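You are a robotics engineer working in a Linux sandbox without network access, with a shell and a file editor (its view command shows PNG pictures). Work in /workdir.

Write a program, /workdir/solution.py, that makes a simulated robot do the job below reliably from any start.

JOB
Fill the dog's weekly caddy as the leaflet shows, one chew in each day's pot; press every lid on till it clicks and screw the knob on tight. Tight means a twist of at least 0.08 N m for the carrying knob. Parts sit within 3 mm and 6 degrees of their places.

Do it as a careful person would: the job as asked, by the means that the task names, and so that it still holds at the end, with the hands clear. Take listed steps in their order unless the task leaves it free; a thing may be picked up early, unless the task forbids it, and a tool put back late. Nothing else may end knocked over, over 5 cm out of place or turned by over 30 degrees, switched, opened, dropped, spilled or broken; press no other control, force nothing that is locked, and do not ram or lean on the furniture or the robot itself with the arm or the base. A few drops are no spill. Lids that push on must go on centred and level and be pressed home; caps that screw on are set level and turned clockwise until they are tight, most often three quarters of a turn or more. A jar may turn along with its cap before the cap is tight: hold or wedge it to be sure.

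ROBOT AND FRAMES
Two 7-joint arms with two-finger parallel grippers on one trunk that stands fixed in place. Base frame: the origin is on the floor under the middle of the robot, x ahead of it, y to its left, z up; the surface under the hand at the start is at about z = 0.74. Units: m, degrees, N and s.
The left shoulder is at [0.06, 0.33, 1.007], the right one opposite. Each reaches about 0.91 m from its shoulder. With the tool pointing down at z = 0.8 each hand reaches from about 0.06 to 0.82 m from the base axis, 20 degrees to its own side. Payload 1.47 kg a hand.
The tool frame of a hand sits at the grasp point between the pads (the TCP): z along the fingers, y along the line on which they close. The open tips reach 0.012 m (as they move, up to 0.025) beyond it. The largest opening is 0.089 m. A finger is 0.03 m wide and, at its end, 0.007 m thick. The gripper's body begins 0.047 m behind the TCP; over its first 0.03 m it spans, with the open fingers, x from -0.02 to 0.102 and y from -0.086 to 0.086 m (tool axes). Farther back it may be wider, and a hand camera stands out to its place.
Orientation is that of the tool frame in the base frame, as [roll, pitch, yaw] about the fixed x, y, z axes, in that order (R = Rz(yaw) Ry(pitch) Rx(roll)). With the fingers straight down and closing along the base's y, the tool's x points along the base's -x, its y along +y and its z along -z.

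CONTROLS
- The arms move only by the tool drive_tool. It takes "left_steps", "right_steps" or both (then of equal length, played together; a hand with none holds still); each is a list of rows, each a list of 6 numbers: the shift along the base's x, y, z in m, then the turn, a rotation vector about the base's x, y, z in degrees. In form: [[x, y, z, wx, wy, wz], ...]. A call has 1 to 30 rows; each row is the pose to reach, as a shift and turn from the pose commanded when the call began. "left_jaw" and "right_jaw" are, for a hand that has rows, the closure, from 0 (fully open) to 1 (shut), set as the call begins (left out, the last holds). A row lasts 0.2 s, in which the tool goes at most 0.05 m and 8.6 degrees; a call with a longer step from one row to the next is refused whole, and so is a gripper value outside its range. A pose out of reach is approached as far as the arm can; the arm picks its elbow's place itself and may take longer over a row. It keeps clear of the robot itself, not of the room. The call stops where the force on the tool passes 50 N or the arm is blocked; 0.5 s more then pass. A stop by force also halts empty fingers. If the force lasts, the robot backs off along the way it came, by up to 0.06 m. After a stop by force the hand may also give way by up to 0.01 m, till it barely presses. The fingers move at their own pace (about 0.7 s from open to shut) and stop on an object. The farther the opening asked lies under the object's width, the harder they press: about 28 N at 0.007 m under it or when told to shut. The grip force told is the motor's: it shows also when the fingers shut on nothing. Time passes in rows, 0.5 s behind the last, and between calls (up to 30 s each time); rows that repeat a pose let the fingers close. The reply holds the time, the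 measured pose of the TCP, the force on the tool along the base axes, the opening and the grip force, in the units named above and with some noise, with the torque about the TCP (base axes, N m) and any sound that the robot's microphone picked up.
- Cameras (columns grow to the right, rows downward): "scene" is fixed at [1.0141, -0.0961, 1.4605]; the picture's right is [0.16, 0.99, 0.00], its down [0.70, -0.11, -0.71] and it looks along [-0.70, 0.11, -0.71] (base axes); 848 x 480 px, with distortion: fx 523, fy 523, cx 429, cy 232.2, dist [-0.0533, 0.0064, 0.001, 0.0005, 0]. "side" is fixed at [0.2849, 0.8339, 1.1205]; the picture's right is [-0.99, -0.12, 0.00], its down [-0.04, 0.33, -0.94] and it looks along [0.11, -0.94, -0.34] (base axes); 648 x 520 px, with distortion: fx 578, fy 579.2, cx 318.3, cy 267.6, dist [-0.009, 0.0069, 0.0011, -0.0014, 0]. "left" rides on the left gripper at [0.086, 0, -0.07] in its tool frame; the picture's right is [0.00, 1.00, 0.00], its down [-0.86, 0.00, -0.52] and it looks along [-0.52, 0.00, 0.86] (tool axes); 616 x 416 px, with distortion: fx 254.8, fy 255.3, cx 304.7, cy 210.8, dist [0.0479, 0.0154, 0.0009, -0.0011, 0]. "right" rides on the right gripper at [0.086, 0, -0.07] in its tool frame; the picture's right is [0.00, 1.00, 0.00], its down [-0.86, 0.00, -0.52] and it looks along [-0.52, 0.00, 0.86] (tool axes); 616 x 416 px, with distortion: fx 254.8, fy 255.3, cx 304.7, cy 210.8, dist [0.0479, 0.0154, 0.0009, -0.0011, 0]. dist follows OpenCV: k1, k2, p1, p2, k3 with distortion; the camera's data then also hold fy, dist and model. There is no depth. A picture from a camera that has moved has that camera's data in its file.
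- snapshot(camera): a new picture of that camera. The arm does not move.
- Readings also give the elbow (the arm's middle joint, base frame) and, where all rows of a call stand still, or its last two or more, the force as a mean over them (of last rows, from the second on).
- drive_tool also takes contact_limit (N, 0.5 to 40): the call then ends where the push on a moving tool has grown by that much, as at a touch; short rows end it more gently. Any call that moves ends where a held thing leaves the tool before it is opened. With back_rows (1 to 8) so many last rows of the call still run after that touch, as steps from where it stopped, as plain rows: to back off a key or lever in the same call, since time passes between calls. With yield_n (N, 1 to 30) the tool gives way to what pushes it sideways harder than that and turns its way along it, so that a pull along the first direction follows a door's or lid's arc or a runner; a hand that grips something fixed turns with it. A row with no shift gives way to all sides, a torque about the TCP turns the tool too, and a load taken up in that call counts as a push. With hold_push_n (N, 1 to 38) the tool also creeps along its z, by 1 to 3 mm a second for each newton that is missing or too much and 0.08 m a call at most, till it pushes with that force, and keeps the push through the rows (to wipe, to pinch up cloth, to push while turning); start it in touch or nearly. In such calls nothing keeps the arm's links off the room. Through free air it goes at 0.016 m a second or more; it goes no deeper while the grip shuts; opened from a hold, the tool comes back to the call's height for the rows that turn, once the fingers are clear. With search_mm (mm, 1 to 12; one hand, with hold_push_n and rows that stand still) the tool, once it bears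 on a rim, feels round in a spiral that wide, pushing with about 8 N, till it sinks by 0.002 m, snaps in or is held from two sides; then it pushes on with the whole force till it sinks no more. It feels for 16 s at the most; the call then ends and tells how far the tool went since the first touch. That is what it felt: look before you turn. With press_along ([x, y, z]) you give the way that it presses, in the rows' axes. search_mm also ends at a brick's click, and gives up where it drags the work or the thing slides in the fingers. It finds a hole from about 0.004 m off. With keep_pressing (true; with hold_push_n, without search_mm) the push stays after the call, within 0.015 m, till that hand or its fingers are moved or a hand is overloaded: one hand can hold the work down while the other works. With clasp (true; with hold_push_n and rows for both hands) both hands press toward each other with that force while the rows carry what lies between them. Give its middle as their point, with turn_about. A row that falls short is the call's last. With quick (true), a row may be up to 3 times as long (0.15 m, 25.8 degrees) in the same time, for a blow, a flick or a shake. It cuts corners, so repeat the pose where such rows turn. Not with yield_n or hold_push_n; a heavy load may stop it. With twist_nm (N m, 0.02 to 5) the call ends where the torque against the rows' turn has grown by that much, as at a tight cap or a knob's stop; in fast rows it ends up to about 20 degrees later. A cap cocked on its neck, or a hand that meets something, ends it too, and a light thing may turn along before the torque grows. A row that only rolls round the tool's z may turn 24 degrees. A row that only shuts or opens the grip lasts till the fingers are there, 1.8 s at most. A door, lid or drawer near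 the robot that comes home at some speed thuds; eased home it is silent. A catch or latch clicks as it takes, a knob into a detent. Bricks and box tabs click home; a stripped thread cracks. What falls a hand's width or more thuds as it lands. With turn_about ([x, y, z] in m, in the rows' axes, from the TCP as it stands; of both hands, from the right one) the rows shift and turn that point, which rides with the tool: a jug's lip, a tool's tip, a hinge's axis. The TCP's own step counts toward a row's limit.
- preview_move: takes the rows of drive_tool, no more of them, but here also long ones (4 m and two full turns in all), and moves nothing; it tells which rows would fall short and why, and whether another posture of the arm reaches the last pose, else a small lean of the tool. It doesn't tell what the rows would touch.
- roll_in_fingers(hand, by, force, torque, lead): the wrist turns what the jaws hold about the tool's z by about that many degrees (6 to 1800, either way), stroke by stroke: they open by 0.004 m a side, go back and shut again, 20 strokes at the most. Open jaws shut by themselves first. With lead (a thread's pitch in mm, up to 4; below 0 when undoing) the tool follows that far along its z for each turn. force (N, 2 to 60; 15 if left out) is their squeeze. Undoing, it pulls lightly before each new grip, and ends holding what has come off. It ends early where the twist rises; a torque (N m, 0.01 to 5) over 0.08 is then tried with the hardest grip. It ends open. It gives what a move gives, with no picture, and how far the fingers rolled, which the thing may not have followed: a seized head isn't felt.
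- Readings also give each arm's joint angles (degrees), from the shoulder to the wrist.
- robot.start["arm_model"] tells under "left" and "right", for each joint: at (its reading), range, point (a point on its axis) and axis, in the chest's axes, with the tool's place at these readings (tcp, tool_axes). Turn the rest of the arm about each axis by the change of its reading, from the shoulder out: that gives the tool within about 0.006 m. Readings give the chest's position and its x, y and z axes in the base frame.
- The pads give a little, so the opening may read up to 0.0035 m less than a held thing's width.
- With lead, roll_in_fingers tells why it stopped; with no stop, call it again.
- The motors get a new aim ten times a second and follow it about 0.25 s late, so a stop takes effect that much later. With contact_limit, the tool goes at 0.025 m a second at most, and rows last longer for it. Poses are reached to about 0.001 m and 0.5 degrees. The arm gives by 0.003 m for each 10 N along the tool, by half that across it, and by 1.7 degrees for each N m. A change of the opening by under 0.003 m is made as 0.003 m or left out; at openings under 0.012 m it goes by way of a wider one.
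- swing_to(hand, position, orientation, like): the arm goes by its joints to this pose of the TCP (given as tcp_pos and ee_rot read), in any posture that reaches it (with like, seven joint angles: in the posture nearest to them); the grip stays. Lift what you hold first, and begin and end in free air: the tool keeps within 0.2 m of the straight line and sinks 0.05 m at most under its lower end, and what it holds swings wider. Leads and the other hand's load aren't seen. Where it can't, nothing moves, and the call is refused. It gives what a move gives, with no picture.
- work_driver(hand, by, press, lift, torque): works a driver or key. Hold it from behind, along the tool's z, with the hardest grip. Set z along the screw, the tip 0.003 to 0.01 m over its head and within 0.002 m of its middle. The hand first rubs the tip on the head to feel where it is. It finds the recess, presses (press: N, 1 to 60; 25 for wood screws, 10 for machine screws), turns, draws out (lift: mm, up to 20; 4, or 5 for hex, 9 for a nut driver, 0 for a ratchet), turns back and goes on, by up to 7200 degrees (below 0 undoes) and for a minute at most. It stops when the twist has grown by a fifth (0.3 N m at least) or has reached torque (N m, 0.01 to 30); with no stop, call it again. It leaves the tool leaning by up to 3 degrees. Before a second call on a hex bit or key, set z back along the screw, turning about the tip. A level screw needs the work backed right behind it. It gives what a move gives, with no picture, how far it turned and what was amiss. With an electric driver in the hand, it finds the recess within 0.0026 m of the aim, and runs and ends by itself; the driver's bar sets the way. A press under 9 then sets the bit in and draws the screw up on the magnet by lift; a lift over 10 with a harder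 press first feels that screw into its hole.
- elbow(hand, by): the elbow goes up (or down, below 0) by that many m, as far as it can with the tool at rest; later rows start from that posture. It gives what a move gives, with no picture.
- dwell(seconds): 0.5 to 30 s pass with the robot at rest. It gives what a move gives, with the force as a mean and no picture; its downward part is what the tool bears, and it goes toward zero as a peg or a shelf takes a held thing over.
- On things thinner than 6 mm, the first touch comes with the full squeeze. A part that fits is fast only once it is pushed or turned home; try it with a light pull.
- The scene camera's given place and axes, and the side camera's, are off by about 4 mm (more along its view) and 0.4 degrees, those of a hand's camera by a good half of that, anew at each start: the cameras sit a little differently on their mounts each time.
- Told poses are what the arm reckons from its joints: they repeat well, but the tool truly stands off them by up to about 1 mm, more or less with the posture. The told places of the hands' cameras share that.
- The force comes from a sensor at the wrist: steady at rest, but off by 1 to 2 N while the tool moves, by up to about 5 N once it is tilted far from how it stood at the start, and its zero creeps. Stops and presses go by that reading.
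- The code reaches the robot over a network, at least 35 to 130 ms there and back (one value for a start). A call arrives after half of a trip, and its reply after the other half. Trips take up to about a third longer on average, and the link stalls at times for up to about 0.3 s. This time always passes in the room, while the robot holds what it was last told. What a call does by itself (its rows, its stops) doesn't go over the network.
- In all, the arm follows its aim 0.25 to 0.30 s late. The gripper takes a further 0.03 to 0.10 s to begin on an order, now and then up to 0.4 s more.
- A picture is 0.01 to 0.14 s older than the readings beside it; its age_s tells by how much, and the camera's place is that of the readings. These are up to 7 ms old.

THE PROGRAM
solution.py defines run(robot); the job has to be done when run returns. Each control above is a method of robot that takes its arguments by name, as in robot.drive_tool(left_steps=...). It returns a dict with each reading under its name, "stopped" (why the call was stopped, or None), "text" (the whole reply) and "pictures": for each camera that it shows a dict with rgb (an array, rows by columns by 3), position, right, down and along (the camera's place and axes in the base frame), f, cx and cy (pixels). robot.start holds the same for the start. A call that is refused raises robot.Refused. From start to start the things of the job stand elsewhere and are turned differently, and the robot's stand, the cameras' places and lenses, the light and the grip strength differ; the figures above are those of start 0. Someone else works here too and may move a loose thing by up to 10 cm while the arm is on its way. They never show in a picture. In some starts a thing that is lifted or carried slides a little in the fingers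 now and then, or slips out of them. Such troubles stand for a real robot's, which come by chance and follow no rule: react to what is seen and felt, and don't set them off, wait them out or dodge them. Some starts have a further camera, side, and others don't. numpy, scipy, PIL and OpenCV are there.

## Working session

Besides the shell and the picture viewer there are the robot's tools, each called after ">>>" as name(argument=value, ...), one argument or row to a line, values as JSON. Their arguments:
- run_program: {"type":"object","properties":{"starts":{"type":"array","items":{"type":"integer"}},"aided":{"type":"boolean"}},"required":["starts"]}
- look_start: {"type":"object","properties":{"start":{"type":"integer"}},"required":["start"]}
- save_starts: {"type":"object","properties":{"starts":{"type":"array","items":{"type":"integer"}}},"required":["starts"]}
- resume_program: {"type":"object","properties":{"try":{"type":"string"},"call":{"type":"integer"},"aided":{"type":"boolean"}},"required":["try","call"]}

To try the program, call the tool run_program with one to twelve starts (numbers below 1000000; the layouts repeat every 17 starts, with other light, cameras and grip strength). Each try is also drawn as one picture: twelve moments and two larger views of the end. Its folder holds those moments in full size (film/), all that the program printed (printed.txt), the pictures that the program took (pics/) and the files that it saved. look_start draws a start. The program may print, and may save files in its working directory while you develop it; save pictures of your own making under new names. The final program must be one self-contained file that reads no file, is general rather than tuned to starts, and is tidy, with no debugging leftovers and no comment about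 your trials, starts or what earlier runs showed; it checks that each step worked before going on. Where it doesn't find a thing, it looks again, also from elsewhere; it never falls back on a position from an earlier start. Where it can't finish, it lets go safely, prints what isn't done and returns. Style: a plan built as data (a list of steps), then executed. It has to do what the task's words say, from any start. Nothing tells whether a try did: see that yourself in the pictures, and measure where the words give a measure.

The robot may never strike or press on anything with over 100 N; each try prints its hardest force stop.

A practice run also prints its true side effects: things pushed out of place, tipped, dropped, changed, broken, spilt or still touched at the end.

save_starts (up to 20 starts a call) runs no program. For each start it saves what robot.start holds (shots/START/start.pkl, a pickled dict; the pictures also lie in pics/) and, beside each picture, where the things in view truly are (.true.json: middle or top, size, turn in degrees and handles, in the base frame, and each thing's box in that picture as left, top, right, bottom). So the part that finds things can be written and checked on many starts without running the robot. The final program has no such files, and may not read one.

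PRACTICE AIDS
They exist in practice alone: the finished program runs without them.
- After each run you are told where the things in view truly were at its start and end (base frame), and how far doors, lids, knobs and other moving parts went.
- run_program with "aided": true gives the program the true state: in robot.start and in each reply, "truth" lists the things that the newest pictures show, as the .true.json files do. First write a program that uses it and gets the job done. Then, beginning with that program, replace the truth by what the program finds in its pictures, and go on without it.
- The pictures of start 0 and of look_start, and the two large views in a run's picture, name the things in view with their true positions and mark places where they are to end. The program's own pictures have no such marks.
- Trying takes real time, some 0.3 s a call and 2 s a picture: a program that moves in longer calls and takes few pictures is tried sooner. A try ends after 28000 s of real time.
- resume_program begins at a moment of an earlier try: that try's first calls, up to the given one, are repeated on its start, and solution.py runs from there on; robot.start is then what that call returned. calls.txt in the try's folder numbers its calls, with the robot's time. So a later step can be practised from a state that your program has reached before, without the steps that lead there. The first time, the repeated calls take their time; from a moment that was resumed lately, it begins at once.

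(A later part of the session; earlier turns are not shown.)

```bash
cd /workdir && ls && wc -l src/* && cat build.sh && cat src/a_base.py src/c_hand.py
```

```text
__pycache__
build.sh
cam.py
ed.py
ld.py
leaf.py
lib.py
lib0.py
ls.py
pics
rp.py
runs
seats.pkl
shots
solution.py
src
start0
t1.py
t2.py
t3.py
t4.py
t5.py
t6.py
t7.py
t8.py
tr.py
v
  175 src/a_base.py
   97 src/b_fit.py
  274 src/b_parts.py
  186 src/c_hand.py
  140 src/d_grips.py
  330 src/e_job.py
   33 src/x_collect.py
   57 src/x_dev.py
   77 src/x_exp1.py
 1369 total
#!/bin/bash
# build.sh dev|final
cd /workdir
F="src/a_base.py src/b_fit.py src/b_parts.py src/c_hand.py src/d_grips.py src/e_job.py"
if [ "$1" = final ]; then cat $F | grep -v '#dev$' > solution.py; else cat $F src/x_dev.py $2 > solution.py; fi
python3 -m py_compile solution.py && wc -l solution.py
"""Fills the weekly chew caddy: seven chews, seven lids, then the carrying knob."""
from copy import copy
from dataclasses import dataclass, field
from itertools import product

import cv2
import numpy as np
from scipy import ndimage
from scipy.optimize import least_squares
from scipy.spatial.transform import Rotation

UP = np.array([0.0, 0.0, 1.0])
TOOL_DOWN = np.diag([-1.0, 1.0, -1.0])

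# The kit, in metres. Heights count from the table top.
TABLE_Z = 0.74
BOARD_H, BOARD_HALF, BOARD_SHIFT = 0.0117, (0.16, 0.32), -0.04
BASE_R, BASE_H = 0.092, 0.028
RING_R, POT_R, POT_INNER_R, RIM_H, POT_FLOOR_H = 0.064, 0.0185, 0.0153, 0.0532, 0.0295
POST_R, STUD_H = 0.009, 0.075
DAYS = ("Mon", "Tue", "Wed", "Thu", "Fri", "Sat", "Sun")
POT_HUES = {"Mon": (0, 0.6), "Tue": (25, 0.72), "Wed": (52, 0.6),
            "Fri": (172, 0.45), "Sat": (220, 0.5), "Sun": (272, 0.35)}  # hue, least saturation


# ---------------------------------------------------------------- geometry

def turn(axis, degrees):
    return Rotation.from_rotvec(np.asarray(axis, float) * degrees, degrees=True).as_matrix()


def unit(v):
    return v / np.maximum(np.linalg.norm(v, axis=-1, keepdims=True), 1e-12)


def heading(v):
    return np.degrees(np.arctan2(v[1], v[0]))


def level(degrees):
    return np.array([np.cos(np.radians(degrees)), np.sin(np.radians(degrees)), 0.0])


def wrap(degrees, period=360.0):
    return (degrees + period / 2) % period - period / 2


def angle_between(a, b):
    return np.degrees(np.arccos(np.clip(unit(a) @ unit(b), -1, 1)))


def swing(a, b):
    """The smallest rotation that takes direction a to direction b."""
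    axis = np.cross(a, b)
    if np.linalg.norm(axis) < 1e-9:
        axis = np.cross(a, np.roll(a, 1) + [0.1, 0.2, 0.3])
    return turn(unit(axis), angle_between(a, b))


def circle(radius, z=0.0, n=48):
    a = np.arange(n) * 2 * np.pi / n
    return np.c_[radius * np.cos(a), radius * np.sin(a), np.full(n, z)]


def flat_distance(a, b):
    return np.linalg.norm((np.asarray(a) - b)[..., :2], axis=-1)


@dataclass
class Pose:
    pos: np.ndarray
    rot: np.ndarray = field(default_factory=lambda: np.eye(3))

    def __matmul__(self, other):
        return Pose(self.pos + self.rot @ other.pos, self.rot @ other.rot)

    def inverse(self):
        return Pose(-self.rot.T @ self.pos, self.rot.T)

    def apply(self, points):
        return np.asarray(points, float) @ self.rot.T + self.pos

    def local(self, points):
        return (np.asarray(points, float) - self.pos) @ self.rot

    def shifted(self, by):
        return Pose(self.pos + by, self.rot)

    def at_height(self, z):
        return Pose(np.r_[self.pos[:2], z], self.rot)

    def nudged(self, step):
        """Shifted by step[:3] (mm) and turned by step[3:] (degrees) in the outer frame."""
        return Pose(self.pos + step[:3] / 1000, turn(step[3:], 1) @ self.rot)

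    @property
    def axis(self):
        return self.rot[:, 2]


class View:
    """A picture with the pose and the lens of the camera that took it."""

    def __init__(self, picture, mount=None):
        self.rgb = np.asarray(picture["rgb"], np.float32)
        axes = np.array([picture["right"], picture["down"], picture["along"]], float).T
        self.told = Pose(np.array(picture["position"], float), Rotation.from_matrix(axes).as_matrix())
        self.pose = self.told if mount is None else self.told @ mount
        self.focal = np.array([picture["f"], picture.get("fy", picture["f"])], float)
        self.middle = np.array([picture["cx"], picture["cy"]], float)
        self.dist = np.array(picture.get("dist", np.zeros(5)), float)
        self.hidden = np.zeros(self.rgb.shape[:2], np.uint8)
        self.brightness = np.log(self.rgb.max(2) + 20)

    def project(self, points, pose=None):
        q = (pose or self.pose).local(points)
        xy = np.clip(q[..., :2] / np.maximum(q[..., 2:], 1e-4), -1.6, 1.6)
        x, y = xy[..., 0], xy[..., 1]
        k1, k2, p1, p2, k3 = self.dist
        r2 = x * x + y * y
        gain = 1 + r2 * (k1 + r2 * (k2 + r2 * k3))
        bent = np.stack([x * gain + 2 * p1 * x * y + p2 * (r2 + 2 * x * x),
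                         y * gain + p1 * (r2 + 2 * y * y) + 2 * p2 * x * y], -1)
        return np.where(q[..., 2:] > 1e-3, bent * self.focal + self.middle, -1e4)

    def on_plane(self, pixels, z):
        pixels = np.asarray(pixels, float)
        lens = np.array([[self.focal[0], 0, self.middle[0]], [0, self.focal[1], self.middle[1]], [0, 0, 1]])
        xy = cv2.undistortPointsIter(pixels.reshape(-1, 1, 2), lens, self.dist, None, None,
                                     (cv2.TERM_CRITERIA_COUNT, 20, 0)).reshape(-1, 2)
        rays = np.c_[xy, np.ones(len(xy))] @ self.pose.rot.T
        points = self.pose.pos + rays * ((z - self.pose.pos[2]) / np.minimum(rays[:, 2:], -1e-3))
        return points.reshape(pixels.shape[:-1] + (3,))

    def sample(self, pixels, image=None):
        pixels = np.asarray(pixels, np.float32)
        image = self.rgb if image is None else image
        return cv2.remap(image, pixels[..., 0], pixels[..., 1], cv2.INTER_LINEAR)

    def shows(self, pixels):
        height, width = self.hidden.shape
        u, v = np.round(pixels[..., 0]).astype(int), np.round(pixels[..., 1]).astype(int)
        inside = (u >= 1) & (u < width - 1) & (v >= 1) & (v < height - 1)
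        return inside & (self.hidden[np.clip(v, 0, height - 1), np.clip(u, 0, width - 1)] == 0)


# ---------------------------------------------------------------- the caddy

def pot_offset(day):
    """A pot's rim centre in the caddy's frame, which lies on the table under the post."""
    return RING_R * level(180 - DAYS.index(day) * 360 / len(DAYS)) + RIM_H * UP


def spot_caddy(views):
    """The caddy's rough pose, from where its ring of coloured pots shows; None if it doesn't."""
    cell = 0.004
    xs, ys = np.arange(0.1, 1.0, cell), np.arange(-0.6, 0.6, cell)
    grid = np.stack(np.meshgrid(xs, ys, [TABLE_Z + RIM_H - 0.004], indexing="ij"), -1)[:, :, 0]
    shares = {day: np.zeros(grid.shape[:2]) for day in POT_HUES}
    for view in views:
        hsv = cv2.cvtColor(view.sample(view.project(grid)) / 255, cv2.COLOR_RGB2HSV)
        for day, (hue, saturation) in POT_HUES.items():
            match = (abs(wrap(hsv[..., 0] - hue)) < 16) & (hsv[..., 1] > saturation) & (hsv[..., 2] > 0.1)
            near = ndimage.gaussian_filter(match.astype(float), 0.011 / cell)
            around = ndimage.gaussian_filter(match.astype(float), 0.03 / cell)
            shares[day] += np.maximum(near - around, 0)
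    best_score, best = 0.2, None
    for yaw in range(-180, 180, 6):
        rot = turn(UP, yaw)
        score = np.mean([np.sqrt(np.roll(share, -np.round(rot @ pot_offset(day) / cell).astype(int)[:2], (0, 1)))
                         for day, share in shares.items()], 0) ** 2
        i, j = np.unravel_index(score.argmax(), score.shape)
        if score[i, j] > best_score:
            best_score, best = score[i, j], Pose(np.array([xs[i], ys[j], TABLE_Z]), rot)
    return best


# ---------------------------------------------------------------- the arms

FULL_OPENING = 0.0888
ARM_SPAN, ARM_FOLD, WRIST_BACK, WRIST_ASIDE = 0.649, 0.145, 0.247, 0.076
CAMERA_AT = np.array([0.086, 0.0, -0.07])
TRAVEL_H = 0.125


class Setback(Exception):
    """A step did not go as planned."""


class Impossible(Exception):
    """A step cannot be done, however often it is tried."""


def tool_rot(facing, lean=0.0):
    """Fingers down and the camera looking toward `facing`; `lean` tips it about the closing line."""
    return turn(UP, facing) @ TOOL_DOWN @ turn([0, 1, 0], lean)


def tip_reach(opening):
    """How far the finger tips stand out beyond the TCP; the fingers ride on 55 mm links."""
    return np.sqrt(0.055 ** 2 - (opening / 2 - 0.0089) ** 2) - 0.03


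def facing_of(rot):
    return heading(-(swing(rot[:, 2], -UP) @ rot)[:, 0])


class Hand:
    """One arm with its gripper and camera."""

    def __init__(self, robot, side):
        self.robot, self.side = robot, side
        self.sign = 1 if side == "left" else -1
        self.reply = robot.start
        self.shoulder = np.array(robot.start["chest position"]) + robot.start["arm_model"][side]["point"][0]
        self.mount = Pose(np.zeros(3))
        self.board_colour = np.array([75.0, 80.0, 80.0])
        self.caddy = self.held = None
        self.sounds = []

    def read(self, name):
        return self.reply[f"{self.side}_{name}"]

    @property
    def pose(self):
        return Pose(np.array(self.read("tcp_pos"), float),
                    Rotation.from_euler("xyz", self.read("ee_rot"), degrees=True).as_matrix())

    @property
    def opening(self):
        return self.read("grip_width")

    def bearing(self, pos):
        return heading(pos - self.shoulder)

    def winding(self, pose):
        """The wrist's turn, 0 to 360; both ends have the camera on the shoulder's side."""
        return (facing_of(pose.rot) - self.bearing(pose.pos)) % 360

    def spare_reach(self, pose):
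        arm = pose.pos - WRIST_BACK * pose.axis - self.shoulder
        along = arm @ pose.axis
        span = np.hypot(along, np.linalg.norm(arm - along * pose.axis) - WRIST_ASIDE)
        return min(ARM_SPAN - span, span - ARM_FOLD)

    def can_reach(self, pose, spare=0.012):
        return self.spare_reach(pose) > spare and 25 <= self.winding(pose) <= 335

    def within_reach(self, pose, spare=0.015):
        """The pose, drawn toward the shoulder or away from it as far as is needed to reach it."""
        inward = level(self.bearing(pose.pos)) * np.sign(0.45 - flat_distance(pose.pos, self.shoulder))
        for _ in range(100):
            if self.spare_reach(pose) > spare:
                break
            pose = pose.shifted(0.004 * inward)
        return pose

    def note(self, reply):
        self.reply = reply
        if reply.get("heard"):
            self.sounds.append(str(reply["heard"]))
        return reply["stopped"]

    def drive(self, rows, opening=None, **limits):
        """Plays rows that count from the pose last commanded; returns why they stopped, if they did."""
        order = {f"{self.side}_steps": [[float(v) for v in row] for row in rows]}
        if opening is not None:
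            order[f"{self.side}_jaw"] = float(np.clip(1 - opening / FULL_OPENING, 0, 1))
        return self.note(self.robot.drive_tool(**order, **limits))

    def shift(self, by, step=0.03, rest=0, **options):
        count = max(1, int(np.ceil(np.linalg.norm(by) / step)))
        return self.drive([np.r_[by * min(1, (i + 1) / count), 0, 0, 0] for i in range(count + rest)], **options)

    def set_opening(self, opening):
        self.drive([np.zeros(6)] * 3, opening)

    def path(self, goals, step):
        """Poses through the goals, a row apart, turning the way that the wrist's range allows."""
        start, poses = self.pose, []
        joint = 180 + self.sign * self.read("joint angles")[6]
        wound = joint + wrap(self.winding(start) - joint)
        for goal in goals:
            spin = self.winding(goal) - wound + wrap(self.bearing(goal.pos) - self.bearing(start.pos))
            tilts = [Rotation.from_matrix(swing(-UP, p.axis)).as_rotvec(degrees=True) for p in (start, goal)]
            count = int(np.ceil(max(1, np.linalg.norm(goal.pos - start.pos) / step,
                                    np.hypot(spin, 1.3 * np.linalg.norm(tilts[1] - tilts[0])) / 7.5)))
            for t in np.arange(1, count + 1) / count:
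                rot = turn((1 - t) * tilts[0] + t * tilts[1], 1) @ tool_rot(facing_of(start.rot) + t * spin)
                poses.append(Pose((1 - t) * start.pos + t * goal.pos, rot))
            start, wound = goal, self.winding(goal)
        return poses

    def move(self, *goals, step=0.04, rest=1, **options):
        """Goes through the goals; returns why it stopped, if it did."""
        start = self.pose
        poses = self.path(goals, step)
        poses += poses[-1:] * rest
        for first in range(0, len(poses), 22):
            part = poses[first:first + 22]
            stopped = self.drive([np.r_[p.pos - start.pos, Rotation.from_matrix(p.rot @ start.rot.T)
                                        .as_rotvec(degrees=True)] for p in part], **options)
            if stopped:
                return stopped
            start = part[-1]
        return None

    def go(self, *goals, **options):
        """A move through free air that has to arrive."""
        for _ in range(2):
            stopped = self.move(*goals, **options)
            if stopped:
                raise Setback(f"the {self.side} hand was {stopped}")
            miss = goals[-1].inverse() @ self.pose
            if np.linalg.norm(miss.pos) < 0.0025 and Rotation.from_matrix(miss.rot).magnitude() < np.radians(2):
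                return
            goals = goals[-1:]
        raise Setback(f"the {self.side} hand fell short by {np.linalg.norm(miss.pos):.3f} m")

    def travel(self, goal, **options):
        """Up, across above the caddy, and down to the goal."""
        here, clear = self.pose, TABLE_Z + TRAVEL_H
        over = [self.within_reach(p.at_height(clear), 0.005) for p in (here, goal) if p.pos[2] < clear - 0.005]
        self.go(*over, goal, **options)

    def camera_over(self, point, height, facing, ahead=0.3):
        """A pose with the camera `height` above the point and `ahead` times that before it."""
        rot = tool_rot(facing)
        return self.within_reach(Pose(point + height * (UP - ahead * level(facing)) - rot @ CAMERA_AT, rot))

    def inward(self, point, winding=90):
        """The facing that has the camera on the side of the robot's middle."""
        return self.bearing(point) + self.sign * winding

    @property
    def home(self):
        spot = np.array([0.34, self.sign * 0.44, TABLE_Z + 0.25])
        return Pose(spot, tool_rot(self.inward(spot)))

    def park(self):
        if np.linalg.norm(self.pose.pos - self.home.pos) > 0.02:
            self.travel(self.home, step=0.048)

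    def straighten(self):
        """Swings to the parking place with the elbow upright and the wrist well within its range."""
        home = self.home
        like = [float(-self.sign * self.bearing(home.pos)), -35, 0, 135, 0, 80, -90]
        angles = Rotation.from_matrix(home.rot).as_euler("xyz", degrees=True)
        self.note(self.robot.swing_to(hand=self.side, position=home.pos.tolist(),
                                      orientation=angles.tolist(), like=like))

    def back_off(self, by, **options):
        self.shift(-by * self.pose.axis, 0.015, **options)

    def is_holding(self):
        return self.held is not None and abs(self.opening - self.held.kind.width) < 0.0045

    def look(self):
        view = View(self.robot.snapshot(camera=self.side)["pictures"][self.side], self.mount)
        hide_fingers(view, self.pose, self.opening)
        return view
```

```bash
cd /workdir && cat src/d_grips.py src/e_job.py
```

```text
# ---------------------------------------------------------------- choosing how to hold a part

FINGER_HALF = 0.015
JAW_PLAY = 0.014
LEAST_BITE = 0.0038
SMALL_LEANS = (0, 6, -6, 12, -12)
LARGE_LEANS = (20, -20, 28, -28, 36, -36, 44, -44)


@dataclass
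class Seat:
    """Where a part is to go: its pose, the facings that suit, and what stands near."""
    pose: Pose
    facings: np.ndarray
    obstacles: np.ndarray


@dataclass
class Grip:
    """The tool's poses for taking a part and for setting it on its seat."""
    cost: float
    pick: Pose
    place: Pose
    seat: Seat


def finger_points(opening):
    half, tip = opening / 2, tip_reach(opening)
    return np.concatenate([box(np.linspace(-FINGER_HALF, FINGER_HALF, 7), side * (half + np.array([0, thick])),
                               [tip - back]) for side in (-1, 1) for back, thick in
                           ((0, 0.007), (0.01, 0.009), (0.02, 0.015), (0.04, 0.025))])


def body_points(opening):
    links = box((-0.02, 0.02), np.linspace(-1, 1, 5) * (opening / 2 + 0.042), (-0.047, -0.08))
    camera = box((0.06, 0.105), (-0.03, 0, 0.03), (-0.047, -0.11))
    return np.concatenate([links, camera, circle(0.052, -0.085, 12), circle(0.052, -0.2, 12)])


def column(pos, radius, top):
    return [pos[0], pos[1], radius, top]


def obstacles_of(caddy, parts, pots=()):
    """Upright cylinders (x, y, radius, top) round the caddy, the given pots and the loose parts."""
    table = caddy.pos[2]
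    columns = [column(caddy.pos, BASE_R + 0.008, table + BASE_H), column(caddy.pos, POST_R, table + STUD_H)]
    columns += [column(caddy.apply(pot_offset(day)), LID.width / 2, table + RIM_H + 0.004) for day in pots]
    for part in parts:
        points = part.pose.apply(part.kind.points)
        columns.append(column(part.pose.pos, flat_distance(points, part.pose.pos).max(), points[:, 2].max()))
    return np.array(columns)


def clearance(points, obstacles):
    beside = flat_distance(points[:, None], obstacles[:, :3]) - obstacles[:, 2]
    return np.maximum(beside, points[:, 2:] - obstacles[:, 3]).min()


def leaflet_gap(points, caddy):
    """The leaflet stands behind the board and leans back."""
    local = board_of(caddy).local(points)
    return (BOARD_HALF[0] + 0.015 + local[:, 2] * np.tan(np.radians(26)) - local[:, 0]).min()


def holds(hand, kind, seat, lean, picking=False):
    """The tool's poses that hold a part on that seat with this lean, each with its cost."""
    found, opening = [], kind.width + JAW_PLAY
    fingers, body = np.r_[finger_points(opening), finger_points(kind.width)], body_points(opening)
    for facing in seat.facings:
        rot = tool_rot(facing, lean)
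        tool = seat.pose @ Pose((kind.height / 2 - kind.bite) * UP - tip_reach(kind.width) * rot[:, 2], rot)
        tilt = angle_between(tool.axis, -UP)
        if tilt > 50:
            continue
        points = tool.apply(fingers)
        floor = hand.caddy.pos[2] + BOARD_H * on_board(hand.caddy, points, -0.004) + 0.001
        back = max(0.0, (floor - points[:, 2]).max() / -tool.axis[2])
        tool = tool.shifted(-back * tool.axis)
        if back > (kind.bite - LEAST_BITE if picking else 0.007):
            continue
        if not (hand.can_reach(tool) and hand.can_reach(tool.at_height(TABLE_Z + TRAVEL_H), 0.004)):
            continue
        housing = tool.apply(body)
        gap = min(clearance(tool.apply(fingers), seat.obstacles), clearance(housing, seat.obstacles) - 0.005,
                  (housing[:, 2] - ground(hand.caddy, housing)).min() - 0.008, leaflet_gap(housing, hand.caddy) + 0.005)
        if gap > 0.001:
            cost = (400 * max(0, 0.012 - gap) + 500 * back + 60 * max(0, 0.03 - hand.spare_reach(tool))
                    + 0.02 * max(0, abs(hand.winding(tool) - 180) - 110 + tilt) + 0.02 * tilt)
            found.append((cost, tool))
    return found


def any_facing(kind):
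    return np.arange(0, 360, 90 if kind.is_chew else 15)


def best_grip(hand, part, others, seats, leans):
    """The cheapest way for this hand to take the part to one of the seats; None if there is none."""
    source = Seat(part.pose, any_facing(part.kind), obstacles_of(hand.caddy, others, DAYS))
    best, wound = None, hand.winding(hand.pose)
    for lean in leans:
        if best and best.cost < 0.15 * abs(lean):
            break
        picks = holds(hand, part.kind, source, lean, picking=True)
        places = [(seat, *place) for seat in seats for place in holds(hand, part.kind, seat, lean)] if picks else []
        for (pick_cost, pick), (seat, place_cost, place) in product(picks, places):
            turning = abs(hand.winding(pick) - wound) / 2 + abs(hand.winding(place) - hand.winding(pick))
            cost = pick_cost + place_cost + 0.15 * abs(lean) + 0.003 * turning
            if best is None or cost < best.cost:
                best = Grip(cost, pick, place, seat)
    return best


def final_seat(caddy, kind, day):
    """A chew's seat is above its pot's floor, where the fingers have to let go."""
    if kind is KNOB:
        return Seat(caddy @ Pose((STUD_H + kind.height / 2 - 0.0035) * UP), any_facing(kind),
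                    obstacles_of(caddy, [], DAYS)[2:])
    if kind is LID:
        across = heading(pot_offset(day)) + 90
        return Seat(caddy @ Pose(pot_offset(day) + LID_SEAT * UP),
                    across + np.array([0, 15, -15, 30, -30, 180, 195, 165, 210, 150]),
                    obstacles_of(caddy, [], [other for other in DAYS if other != day]))
    return Seat(caddy @ Pose(pot_offset(day)), any_facing(kind), obstacles_of(caddy, []))


def free_seats(hand, taker, part, others):
    """Free spots on the board, near the part, from which the taker can get at it easily."""
    kind, caddy = part.kind, hand.caddy
    spots = board_of(caddy).apply(box(np.arange(-0.12, 0.09, 0.02), np.arange(-0.28, 0.29, 0.02), [kind.height / 2]))
    obstacles = obstacles_of(caddy, others, DAYS)
    room = (flat_distance(spots[:, None], obstacles[:, :3]) - obstacles[:, 2]).min(1)
    reach = np.array([min(h.spare_reach(Pose(spot + 0.03 * UP, TOOL_DOWN)) for h in (hand, taker)) for spot in spots])
    cost = (flat_distance(spots, part.pose.pos) + 10 * np.maximum(0, 0.055 - room) + 10 * np.maximum(0, 0.06 - reach)
            + 3 * np.maximum(0, 0.33 - spots[:, 0]))
    return [Seat(Pose(spots[i], caddy.rot), np.arange(0, 360, 90 if kind.is_chew else 30), obstacles)
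            for i in np.argsort(cost)[:3] if room[i] > kind.width / 2 + 0.005]


# ---------------------------------------------------------------- the job

SQUEEZE = 0.007
HOVER = 0.05
ATTEMPTS = 8
SWEEPS = (((0.02, 0.24), 0.27, 0.0, 0.5), ((0.12, 0.36), 0.22, 0.05, 0.42), ((0.0, 0.2, 0.42), 0.33, 0.12, 0.35))


class Job:
    """What is known of the table, and the things that the hands can do on it."""

    def __init__(self, robot):
        self.robot = robot
        self.hands = [Hand(robot, side) for side in ("left", "right")]
        self.parts, self.closed = [], []

    # -------- looking

    def use(self, hand):
        for other in self.hands:
            if other is not hand:
                other.park()

    def prepare(self):
        """Finds the caddy, learns how each camera sits on its hand, and takes stock of the parts."""
        caddy = spot_caddy([View(picture) for picture in self.robot.start["pictures"].values()])
        for hand in self.hands:
            hand.straighten()
        for hand in self.hands:
            self.use(hand)
            centre, views = caddy.pos + RIM_H * UP, []
            for winding, height, aside in ((230, 0.17, 0.05), (150, 0.15, -0.05), (70, 0.16, 0.04)):
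                facing = hand.inward(centre, winding)
                hand.travel(hand.camera_over(centre + aside * level(facing + 90), height, facing, 0.25), step=0.048)
                views.append(hand.look())
            hand.caddy = caddy
            sweep = self.sweep(hand, 0)
            hand.mount, hand.caddy, share = calibrate(views + sweep[:1], caddy)
            trace("calibrated", hand.side, hand.caddy, hand.mount, share)  #dev
            for view in sweep:
                view.pose = view.told @ hand.mount
                self.take_stock(hand, view)
        trace("stock", [(p.kind.name[:5], p.pose.pos[:2]) for p in self.parts])  #dev

    def sweep(self, hand, round_):
        """Pictures of the hand's half of the board from above."""
        views, (offsets, height, _, _) = [], SWEEPS[round_]
        for offset in offsets:
            spot = board_of(hand.caddy).apply([0, hand.sign * offset, 0])
            hand.travel(hand.camera_over(spot, height, hand.sign * 90, 0), step=0.048)
            views.append(hand.look())
        return views

    def take_stock(self, hand, view, margin=0.0, least=0.5):
        """Adds what the view shows to the known parts; returns those parts."""
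        hand.board_colour = measure_tones(view, hand.caddy, hand.board_colour)
        seen = []
        for part in sorted(spot_parts(view, hand.caddy, margin), key=lambda p: -p.score):
            if part.score > least and all(flat_distance(part.pose.pos, p.pose.pos) > 0.016 for p in seen):
                seen.append(part)
        for part in seen:
            known = [p for p in self.parts if flat_distance(part.pose.pos, p.pose.pos) < 0.016]
            if any(p.kind is not part.kind and p.score > part.score for p in known):
                continue
            part.setbacks = max([p.setbacks for p in known], default=0)
            self.parts = [p for p in self.parts if p not in known] + [part]
        return [part for part in seen if part in self.parts]

    def search(self, kind):
        """Looks again, more widely each time, till a part of this kind is known."""
        for round_, (_, _, margin, least) in enumerate(SWEEPS):
            for hand in self.hands:
                if any(part.kind is kind for part in self.parts):
                    return
                self.use(hand)
                for view in self.sweep(hand, round_):
                    self.take_stock(hand, view, margin, least)
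        if not any(part.kind is kind for part in self.parts):
            raise Impossible(f"no {kind.name} was found")

    # -------- taking and carrying

    def choose(self, step):
        """The hand and the part that suit the step best."""
        def cost(hand, part):
            ends = (part.pose.pos, final_seat(hand.caddy, step.kind, step.day).pose.pos)
            there, here = (0.03 - hand.spare_reach(Pose(end + 0.05 * UP, TOOL_DOWN)) for end in ends)
            return (100 * max(0, there) + min(5, 60 * max(0, here)) + 8 * max(0, -hand.sign * ends[0][1])
                    + flat_distance(*ends) + part.setbacks + 0.3 * (hand.pose.pos[2] > hand.home.pos[2] - 0.02))

        self.search(step.kind)
        return min(product(self.hands, [p for p in self.parts if p.kind is step.kind]), key=lambda pair: cost(*pair))

    def plan_grip(self, hand, part, step):
        """A grip that takes the part to its place or, failing that, to a free spot to be taken up afresh."""
        others = [p for p in self.parts if p is not part]
        seat = final_seat(hand.caddy, step.kind, step.day)
        direct = best_grip(hand, part, others, [seat], SMALL_LEANS)
        if direct and direct.cost < 5:
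            return direct, True
        taker = max(self.hands, key=lambda h: h.spare_reach(Pose(seat.pose.pos + 0.05 * UP, TOOL_DOWN)))
        staged = best_grip(hand, part, others, free_seats(hand, taker, part, others), SMALL_LEANS + LARGE_LEANS)
        if direct and (not staged or direct.cost < staged.cost + 4):
            return direct, True
        if not staged:
            raise Setback(f"the {hand.side} hand has no way to grip the {part.kind.name}")
        return staged, False

    def approach(self, hand, part, step):
        """Looks at the part from above, then from just over the grip; returns it, exactly placed, and the grip."""
        kind, expected = part.kind, part.pose.pos
        hand.travel(hand.camera_over(expected, 0.18, hand.inward(expected, 75), 0.1), step=0.048,
                    opening=kind.width + JAW_PLAY)
        above = hand.look()
        self.parts.remove(part)
        margin = max(0.0, abs(board_of(hand.caddy).local(expected)[0]) - BOARD_HALF[0] - 0.025)
        near = [p for p in self.take_stock(hand, above, margin, 0.45)
                if p.kind is kind and flat_distance(p.pose.pos, expected) < 0.03]
        if not near:
            raise Setback(f"the {kind.name} is no longer where it was")
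        setbacks, part = part.setbacks, min(near, key=lambda p: flat_distance(p.pose.pos, expected))
        part.setbacks = setbacks + 1
        part.pose, share = locate([above], part, hand.caddy)
        trace("above", kind.name, part.pose, share, compare(part))  #dev
        grip, direct = self.plan_grip(hand, part, step)
        for _ in range(3):
            hover = grip.pick.shifted(-HOVER * grip.pick.axis)
            hand.travel(hover)
            close = hand.look()
            measure_tones(close, hand.caddy, hand.board_colour)
            pose, share = locate([above, close], part, hand.caddy)
            trace("hover", kind.name, pose, share, compare(Part(kind, pose)))  #dev
            if share < 0.5:
                self.parts.remove(part)
                self.take_stock(hand, close)
                raise Setback(f"the {kind.name} has moved")
            part.pose = pose
            grip, direct = self.plan_grip(hand, part, step)
            if np.linalg.norm(grip.pick.pos - HOVER * grip.pick.axis - hover.pos) < 0.012 and Rotation.from_matrix(
                    grip.pick.rot @ hover.rot.T).magnitude() < np.radians(35):
                break
        trace("grip", hand.side, direct, grip.cost, grip.pick, grip.place, hand.winding(grip.pick), hand.winding(grip.place))  #dev
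        return part, grip, direct

    def pick(self, hand, part, grip):
        kind = part.kind
        hand.go(*(grip.pick.shifted(-back * grip.pick.axis) for back in (HOVER - 0.01, 0.02)), step=0.02)
        hand.move(grip.pick, step=0.005, contact_limit=5)
        if np.linalg.norm(hand.pose.pos - grip.pick.pos) > 0.002:
            raise Setback(f"the fingers met something before they were round the {kind.name}")
        hand.set_opening(kind.width - SQUEEZE)
        lying = hand.pose.inverse() @ part.pose
        across = max((lying.rot[:, i] * sign for i in (0, 1) for sign in (1, -1)), key=lambda side: side[1])
        square = (swing(across, np.array([0, 1, 0])) if kind.is_chew else swing(lying.axis, lying.axis * [1, 0, 1]))
        hand.held = Part(kind, Pose(lying.pos * [1, 0, 1], square @ lying.rot))
        trace("closed", hand.opening, hand.read("grasp_force"), hand.read("force"), hand.held.pose)  #dev
        if not hand.is_holding():
            raise Setback(f"the fingers missed the {kind.name}")
        self.parts.remove(part)

    def aim(self, hand, place, seat):
        """The tool's pose, near `place`, that has the held part upright on the seat."""
        rot = swing(place.rot @ hand.held.pose.axis, UP) @ place.rot
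        return Pose(seat - rot @ hand.held.pose.pos, rot)

    def set_down(self, hand, place, seat):
        """Stands the held part on a free spot of the board."""
        kind, tool = hand.held.kind, self.aim(hand, place, seat.pose.pos)
        hand.travel(tool.shifted(0.015 * UP))
        hand.move(tool.shifted(-0.003 * UP), step=0.004, contact_limit=4)
        self.parts.append(Part(kind, Pose((hand.pose @ hand.held.pose).pos)))
        self.let_go(hand)

    def let_go(self, hand, wider=JAW_PLAY):
        hand.set_opening(hand.held.kind.width + wider)
        hand.held = None
        hand.back_off(0.03)

    def set_aside(self, hand):
        part = Part(hand.held.kind, hand.pose @ hand.held.pose)
        lean = np.degrees(np.arctan2(hand.held.pose.axis[0], -hand.held.pose.axis[2]))
        options = [(cost + 0.003 * abs(hand.winding(place) - hand.winding(hand.pose)), place, seat)
                   for seat in free_seats(hand, hand, part, self.parts)
                   for cost, place in holds(hand, part.kind, seat, lean)]
        if not options:
            raise Impossible(f"there is no room to put the {part.kind.name} down")
        self.set_down(hand, *min(options, key=lambda option: option[0])[1:])

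    def bring(self, step):
        """Fetches a part and holds it over its place; returns the hand and its pose for seating the part."""
        hand, part = self.choose(step)
        self.use(hand)
        part, grip, direct = self.approach(hand, part, step)
        self.pick(hand, part, grip)
        lifted = grip.pick.shifted(-0.015 * grip.pick.axis)
        hand.go(lifted, step=0.008, rest=0)
        if not direct:
            self.set_down(hand, grip.place, grip.seat)
            raise Setback(f"the {step.kind.name} has to be taken up afresh")
        hand.travel(grip.place.at_height(max(TABLE_Z + TRAVEL_H, grip.place.pos[2] + 0.025)))
        return hand, grip

    def line_up(self, hand, grip, step):
        """Measures the held part and the caddy in one picture; returns the tool's pose for seating the part."""
        view = hand.look()
        pose, share = locate_held(view, hand.pose, hand.held)
        trace("held", pose, share, "prior", hand.held.pose, "true", true_in_hand(hand), hand.opening)  #dev
        if angle_between(pose.axis, hand.held.pose.axis) < 2.5:
            pose.rot = hand.held.pose.rot
        hand.held.pose = pose
        for piece in step.kind.pieces:
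            hide(view, (hand.pose @ pose).apply(1.1 * piece))
        caddy, (count, fit) = refit_caddy(view, hand.caddy, self.closed)
        trace("refit", caddy, count, fit)  #dev
        if count < 25 or fit < 0.5:
            raise Setback("the caddy could not be made out")
        return self.aim(hand, grip.place, final_seat(caddy, step.kind, step.day).pose.pos), caddy

    # -------- the steps

    def fill(self, step):
        hand, grip = self.bring(step)
        tool, caddy = self.line_up(hand, grip, step)
        tips = tool.apply(finger_points(step.kind.width))[:, 2].min()
        tool = tool.shifted((caddy.pos[2] + RIM_H + 0.0015 - tips) * UP)
        hand.go(tool.shifted(0.02 * UP), step=0.02)
        hand.move(tool, step=0.005, contact_limit=3)
        trace("release", hand.pose.pos - tool.pos, hand.read("force"), hand.reply["stopped"])  #dev
        if np.linalg.norm(hand.pose.pos - tool.pos) > 0.002 or not hand.is_holding():
            raise Setback(f"the {step.kind.name} did not go into the pot")
        self.let_go(hand, 0.008)
        floor = caddy.apply(pot_offset(step.day) * [1, 1, 0] + (POT_FLOOR_H + step.kind.height / 2) * UP)
        hand.travel(hand.camera_over(floor, 0.16, facing_of(tool.rot), 0.1))
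        pose, share = fit_part([hand.look()], step.kind, Pose(floor, caddy.rot), [3, 3, 0, 0, 0, 10], (), (5, 3, 2))
        trace("RESULT", step.day, pose.pos - floor, heading(pose.rot[:, 0]), share, "true", true_offset(step))  #dev

    def close(self, step):
        hand, grip = self.bring(step)
        tool, caddy = self.line_up(hand, grip, step)
        hand.go(tool.shifted(0.014 * UP), step=0.02)
        hand.sounds.clear()
        hand.move(tool.shifted(-0.004 * UP), step=0.004, contact_limit=5)
        trace("touch", hand.pose.pos - tool.pos, hand.read("force"), hand.sounds)  #dev
        if not hand.sounds:
            hand.shift(-0.018 * UP, 0.0015, contact_limit=22)
            trace("press", hand.pose.pos - tool.pos, hand.read("force"), hand.sounds)  #dev
        hand.shift((tool.pos - hand.pose.pos) * 0.8)
        self.let_go(hand, 0.008)
        self.closed.append(step.day)
        hand.travel(hand.camera_over(grip.seat.pose.pos, 0.15, facing_of(tool.rot), 0.1))  #dev
        hand.look()  #dev
        trace("RESULT", step.day, hand.sounds, "true", true_offset(step))  #dev

    def screw(self, step):
        hand, grip = self.bring(step)
        tool, caddy = self.line_up(hand, grip, step)
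        hand.go(tool.shifted(0.012 * UP), step=0.02)
        hand.move(tool.shifted(-0.004 * UP), step=0.003, contact_limit=3)
        trace("touch", hand.pose.pos - tool.pos, hand.read("force"), hand.sounds)  #dev
        for _ in range(10):
            stopped = hand.note(self.robot.roll_in_fingers(hand=hand.side, by=360, force=20, torque=0.12, lead=1.25))
            trace("rolled", hand.pose.pos - tool.pos, hand.pose, hand.reply.get("fingers rolled"), stopped, hand.read("torque"), hand.opening)  #dev
            if stopped:
                break
            hand.go(tool.at_height(hand.pose.pos[2]))
        self.let_go(hand)
        hand.look()  #dev
        trace("RESULT", hand.sounds, "true", true_offset(step))  #dev

    # -------- carrying out the plan

    def recover(self):
        """Brings both hands, empty, into free air."""
        for hand in self.hands:
            if hand.is_holding():
                hand.back_off(0.02)
                self.set_aside(hand)
            elif hand.pose.pos[2] < TABLE_Z + TRAVEL_H - 0.01:
                hand.set_opening(max(hand.opening, hand.held.kind.width + JAW_PLAY if hand.held else 0))
                hand.back_off(0.04)
            hand.held = None

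    def attempt(self, step):
        """Carries the step out, trying again after setbacks; returns why it failed, if it did."""
        trouble = None
        for _ in range(ATTEMPTS):
            try:
                if trouble:
                    self.recover()
                return step.action(self, step)
            except (Setback, self.robot.Refused) as setback:
                trouble = setback
                trace("SETBACK", step, setback)  #dev
            except Impossible as reason:
                return reason
        return trouble


@dataclass
class Step:
    action: object
    kind: Kind
    day: str = None

    def __str__(self):
        return f"the {self.kind.name} for {self.day}" if self.day else f"the {self.kind.name}"


LEAFLET = {JOINT: ("Mon", "Thu", "Sat"), PROBIOTIC: ("Tue", "Fri"), SALMON: ("Wed", "Sun")}


def build_plan():
    return ([Step(Job.fill, kind, day) for kind, days in LEAFLET.items() for day in days]
            + [Step(Job.close, LID, day) for day in DAYS]
            + [Step(Job.screw, KNOB)])


def run(robot):
    robot = watched(robot)  #dev
    job = Job(robot)
    job.prepare()
    for step in build_plan():
        trace("STEP", step)  #dev
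        trouble = job.attempt(step)
        if trouble:
            print(f"Not done: {step} ({trouble})")
    for hand in job.hands:
        hand.park()
```

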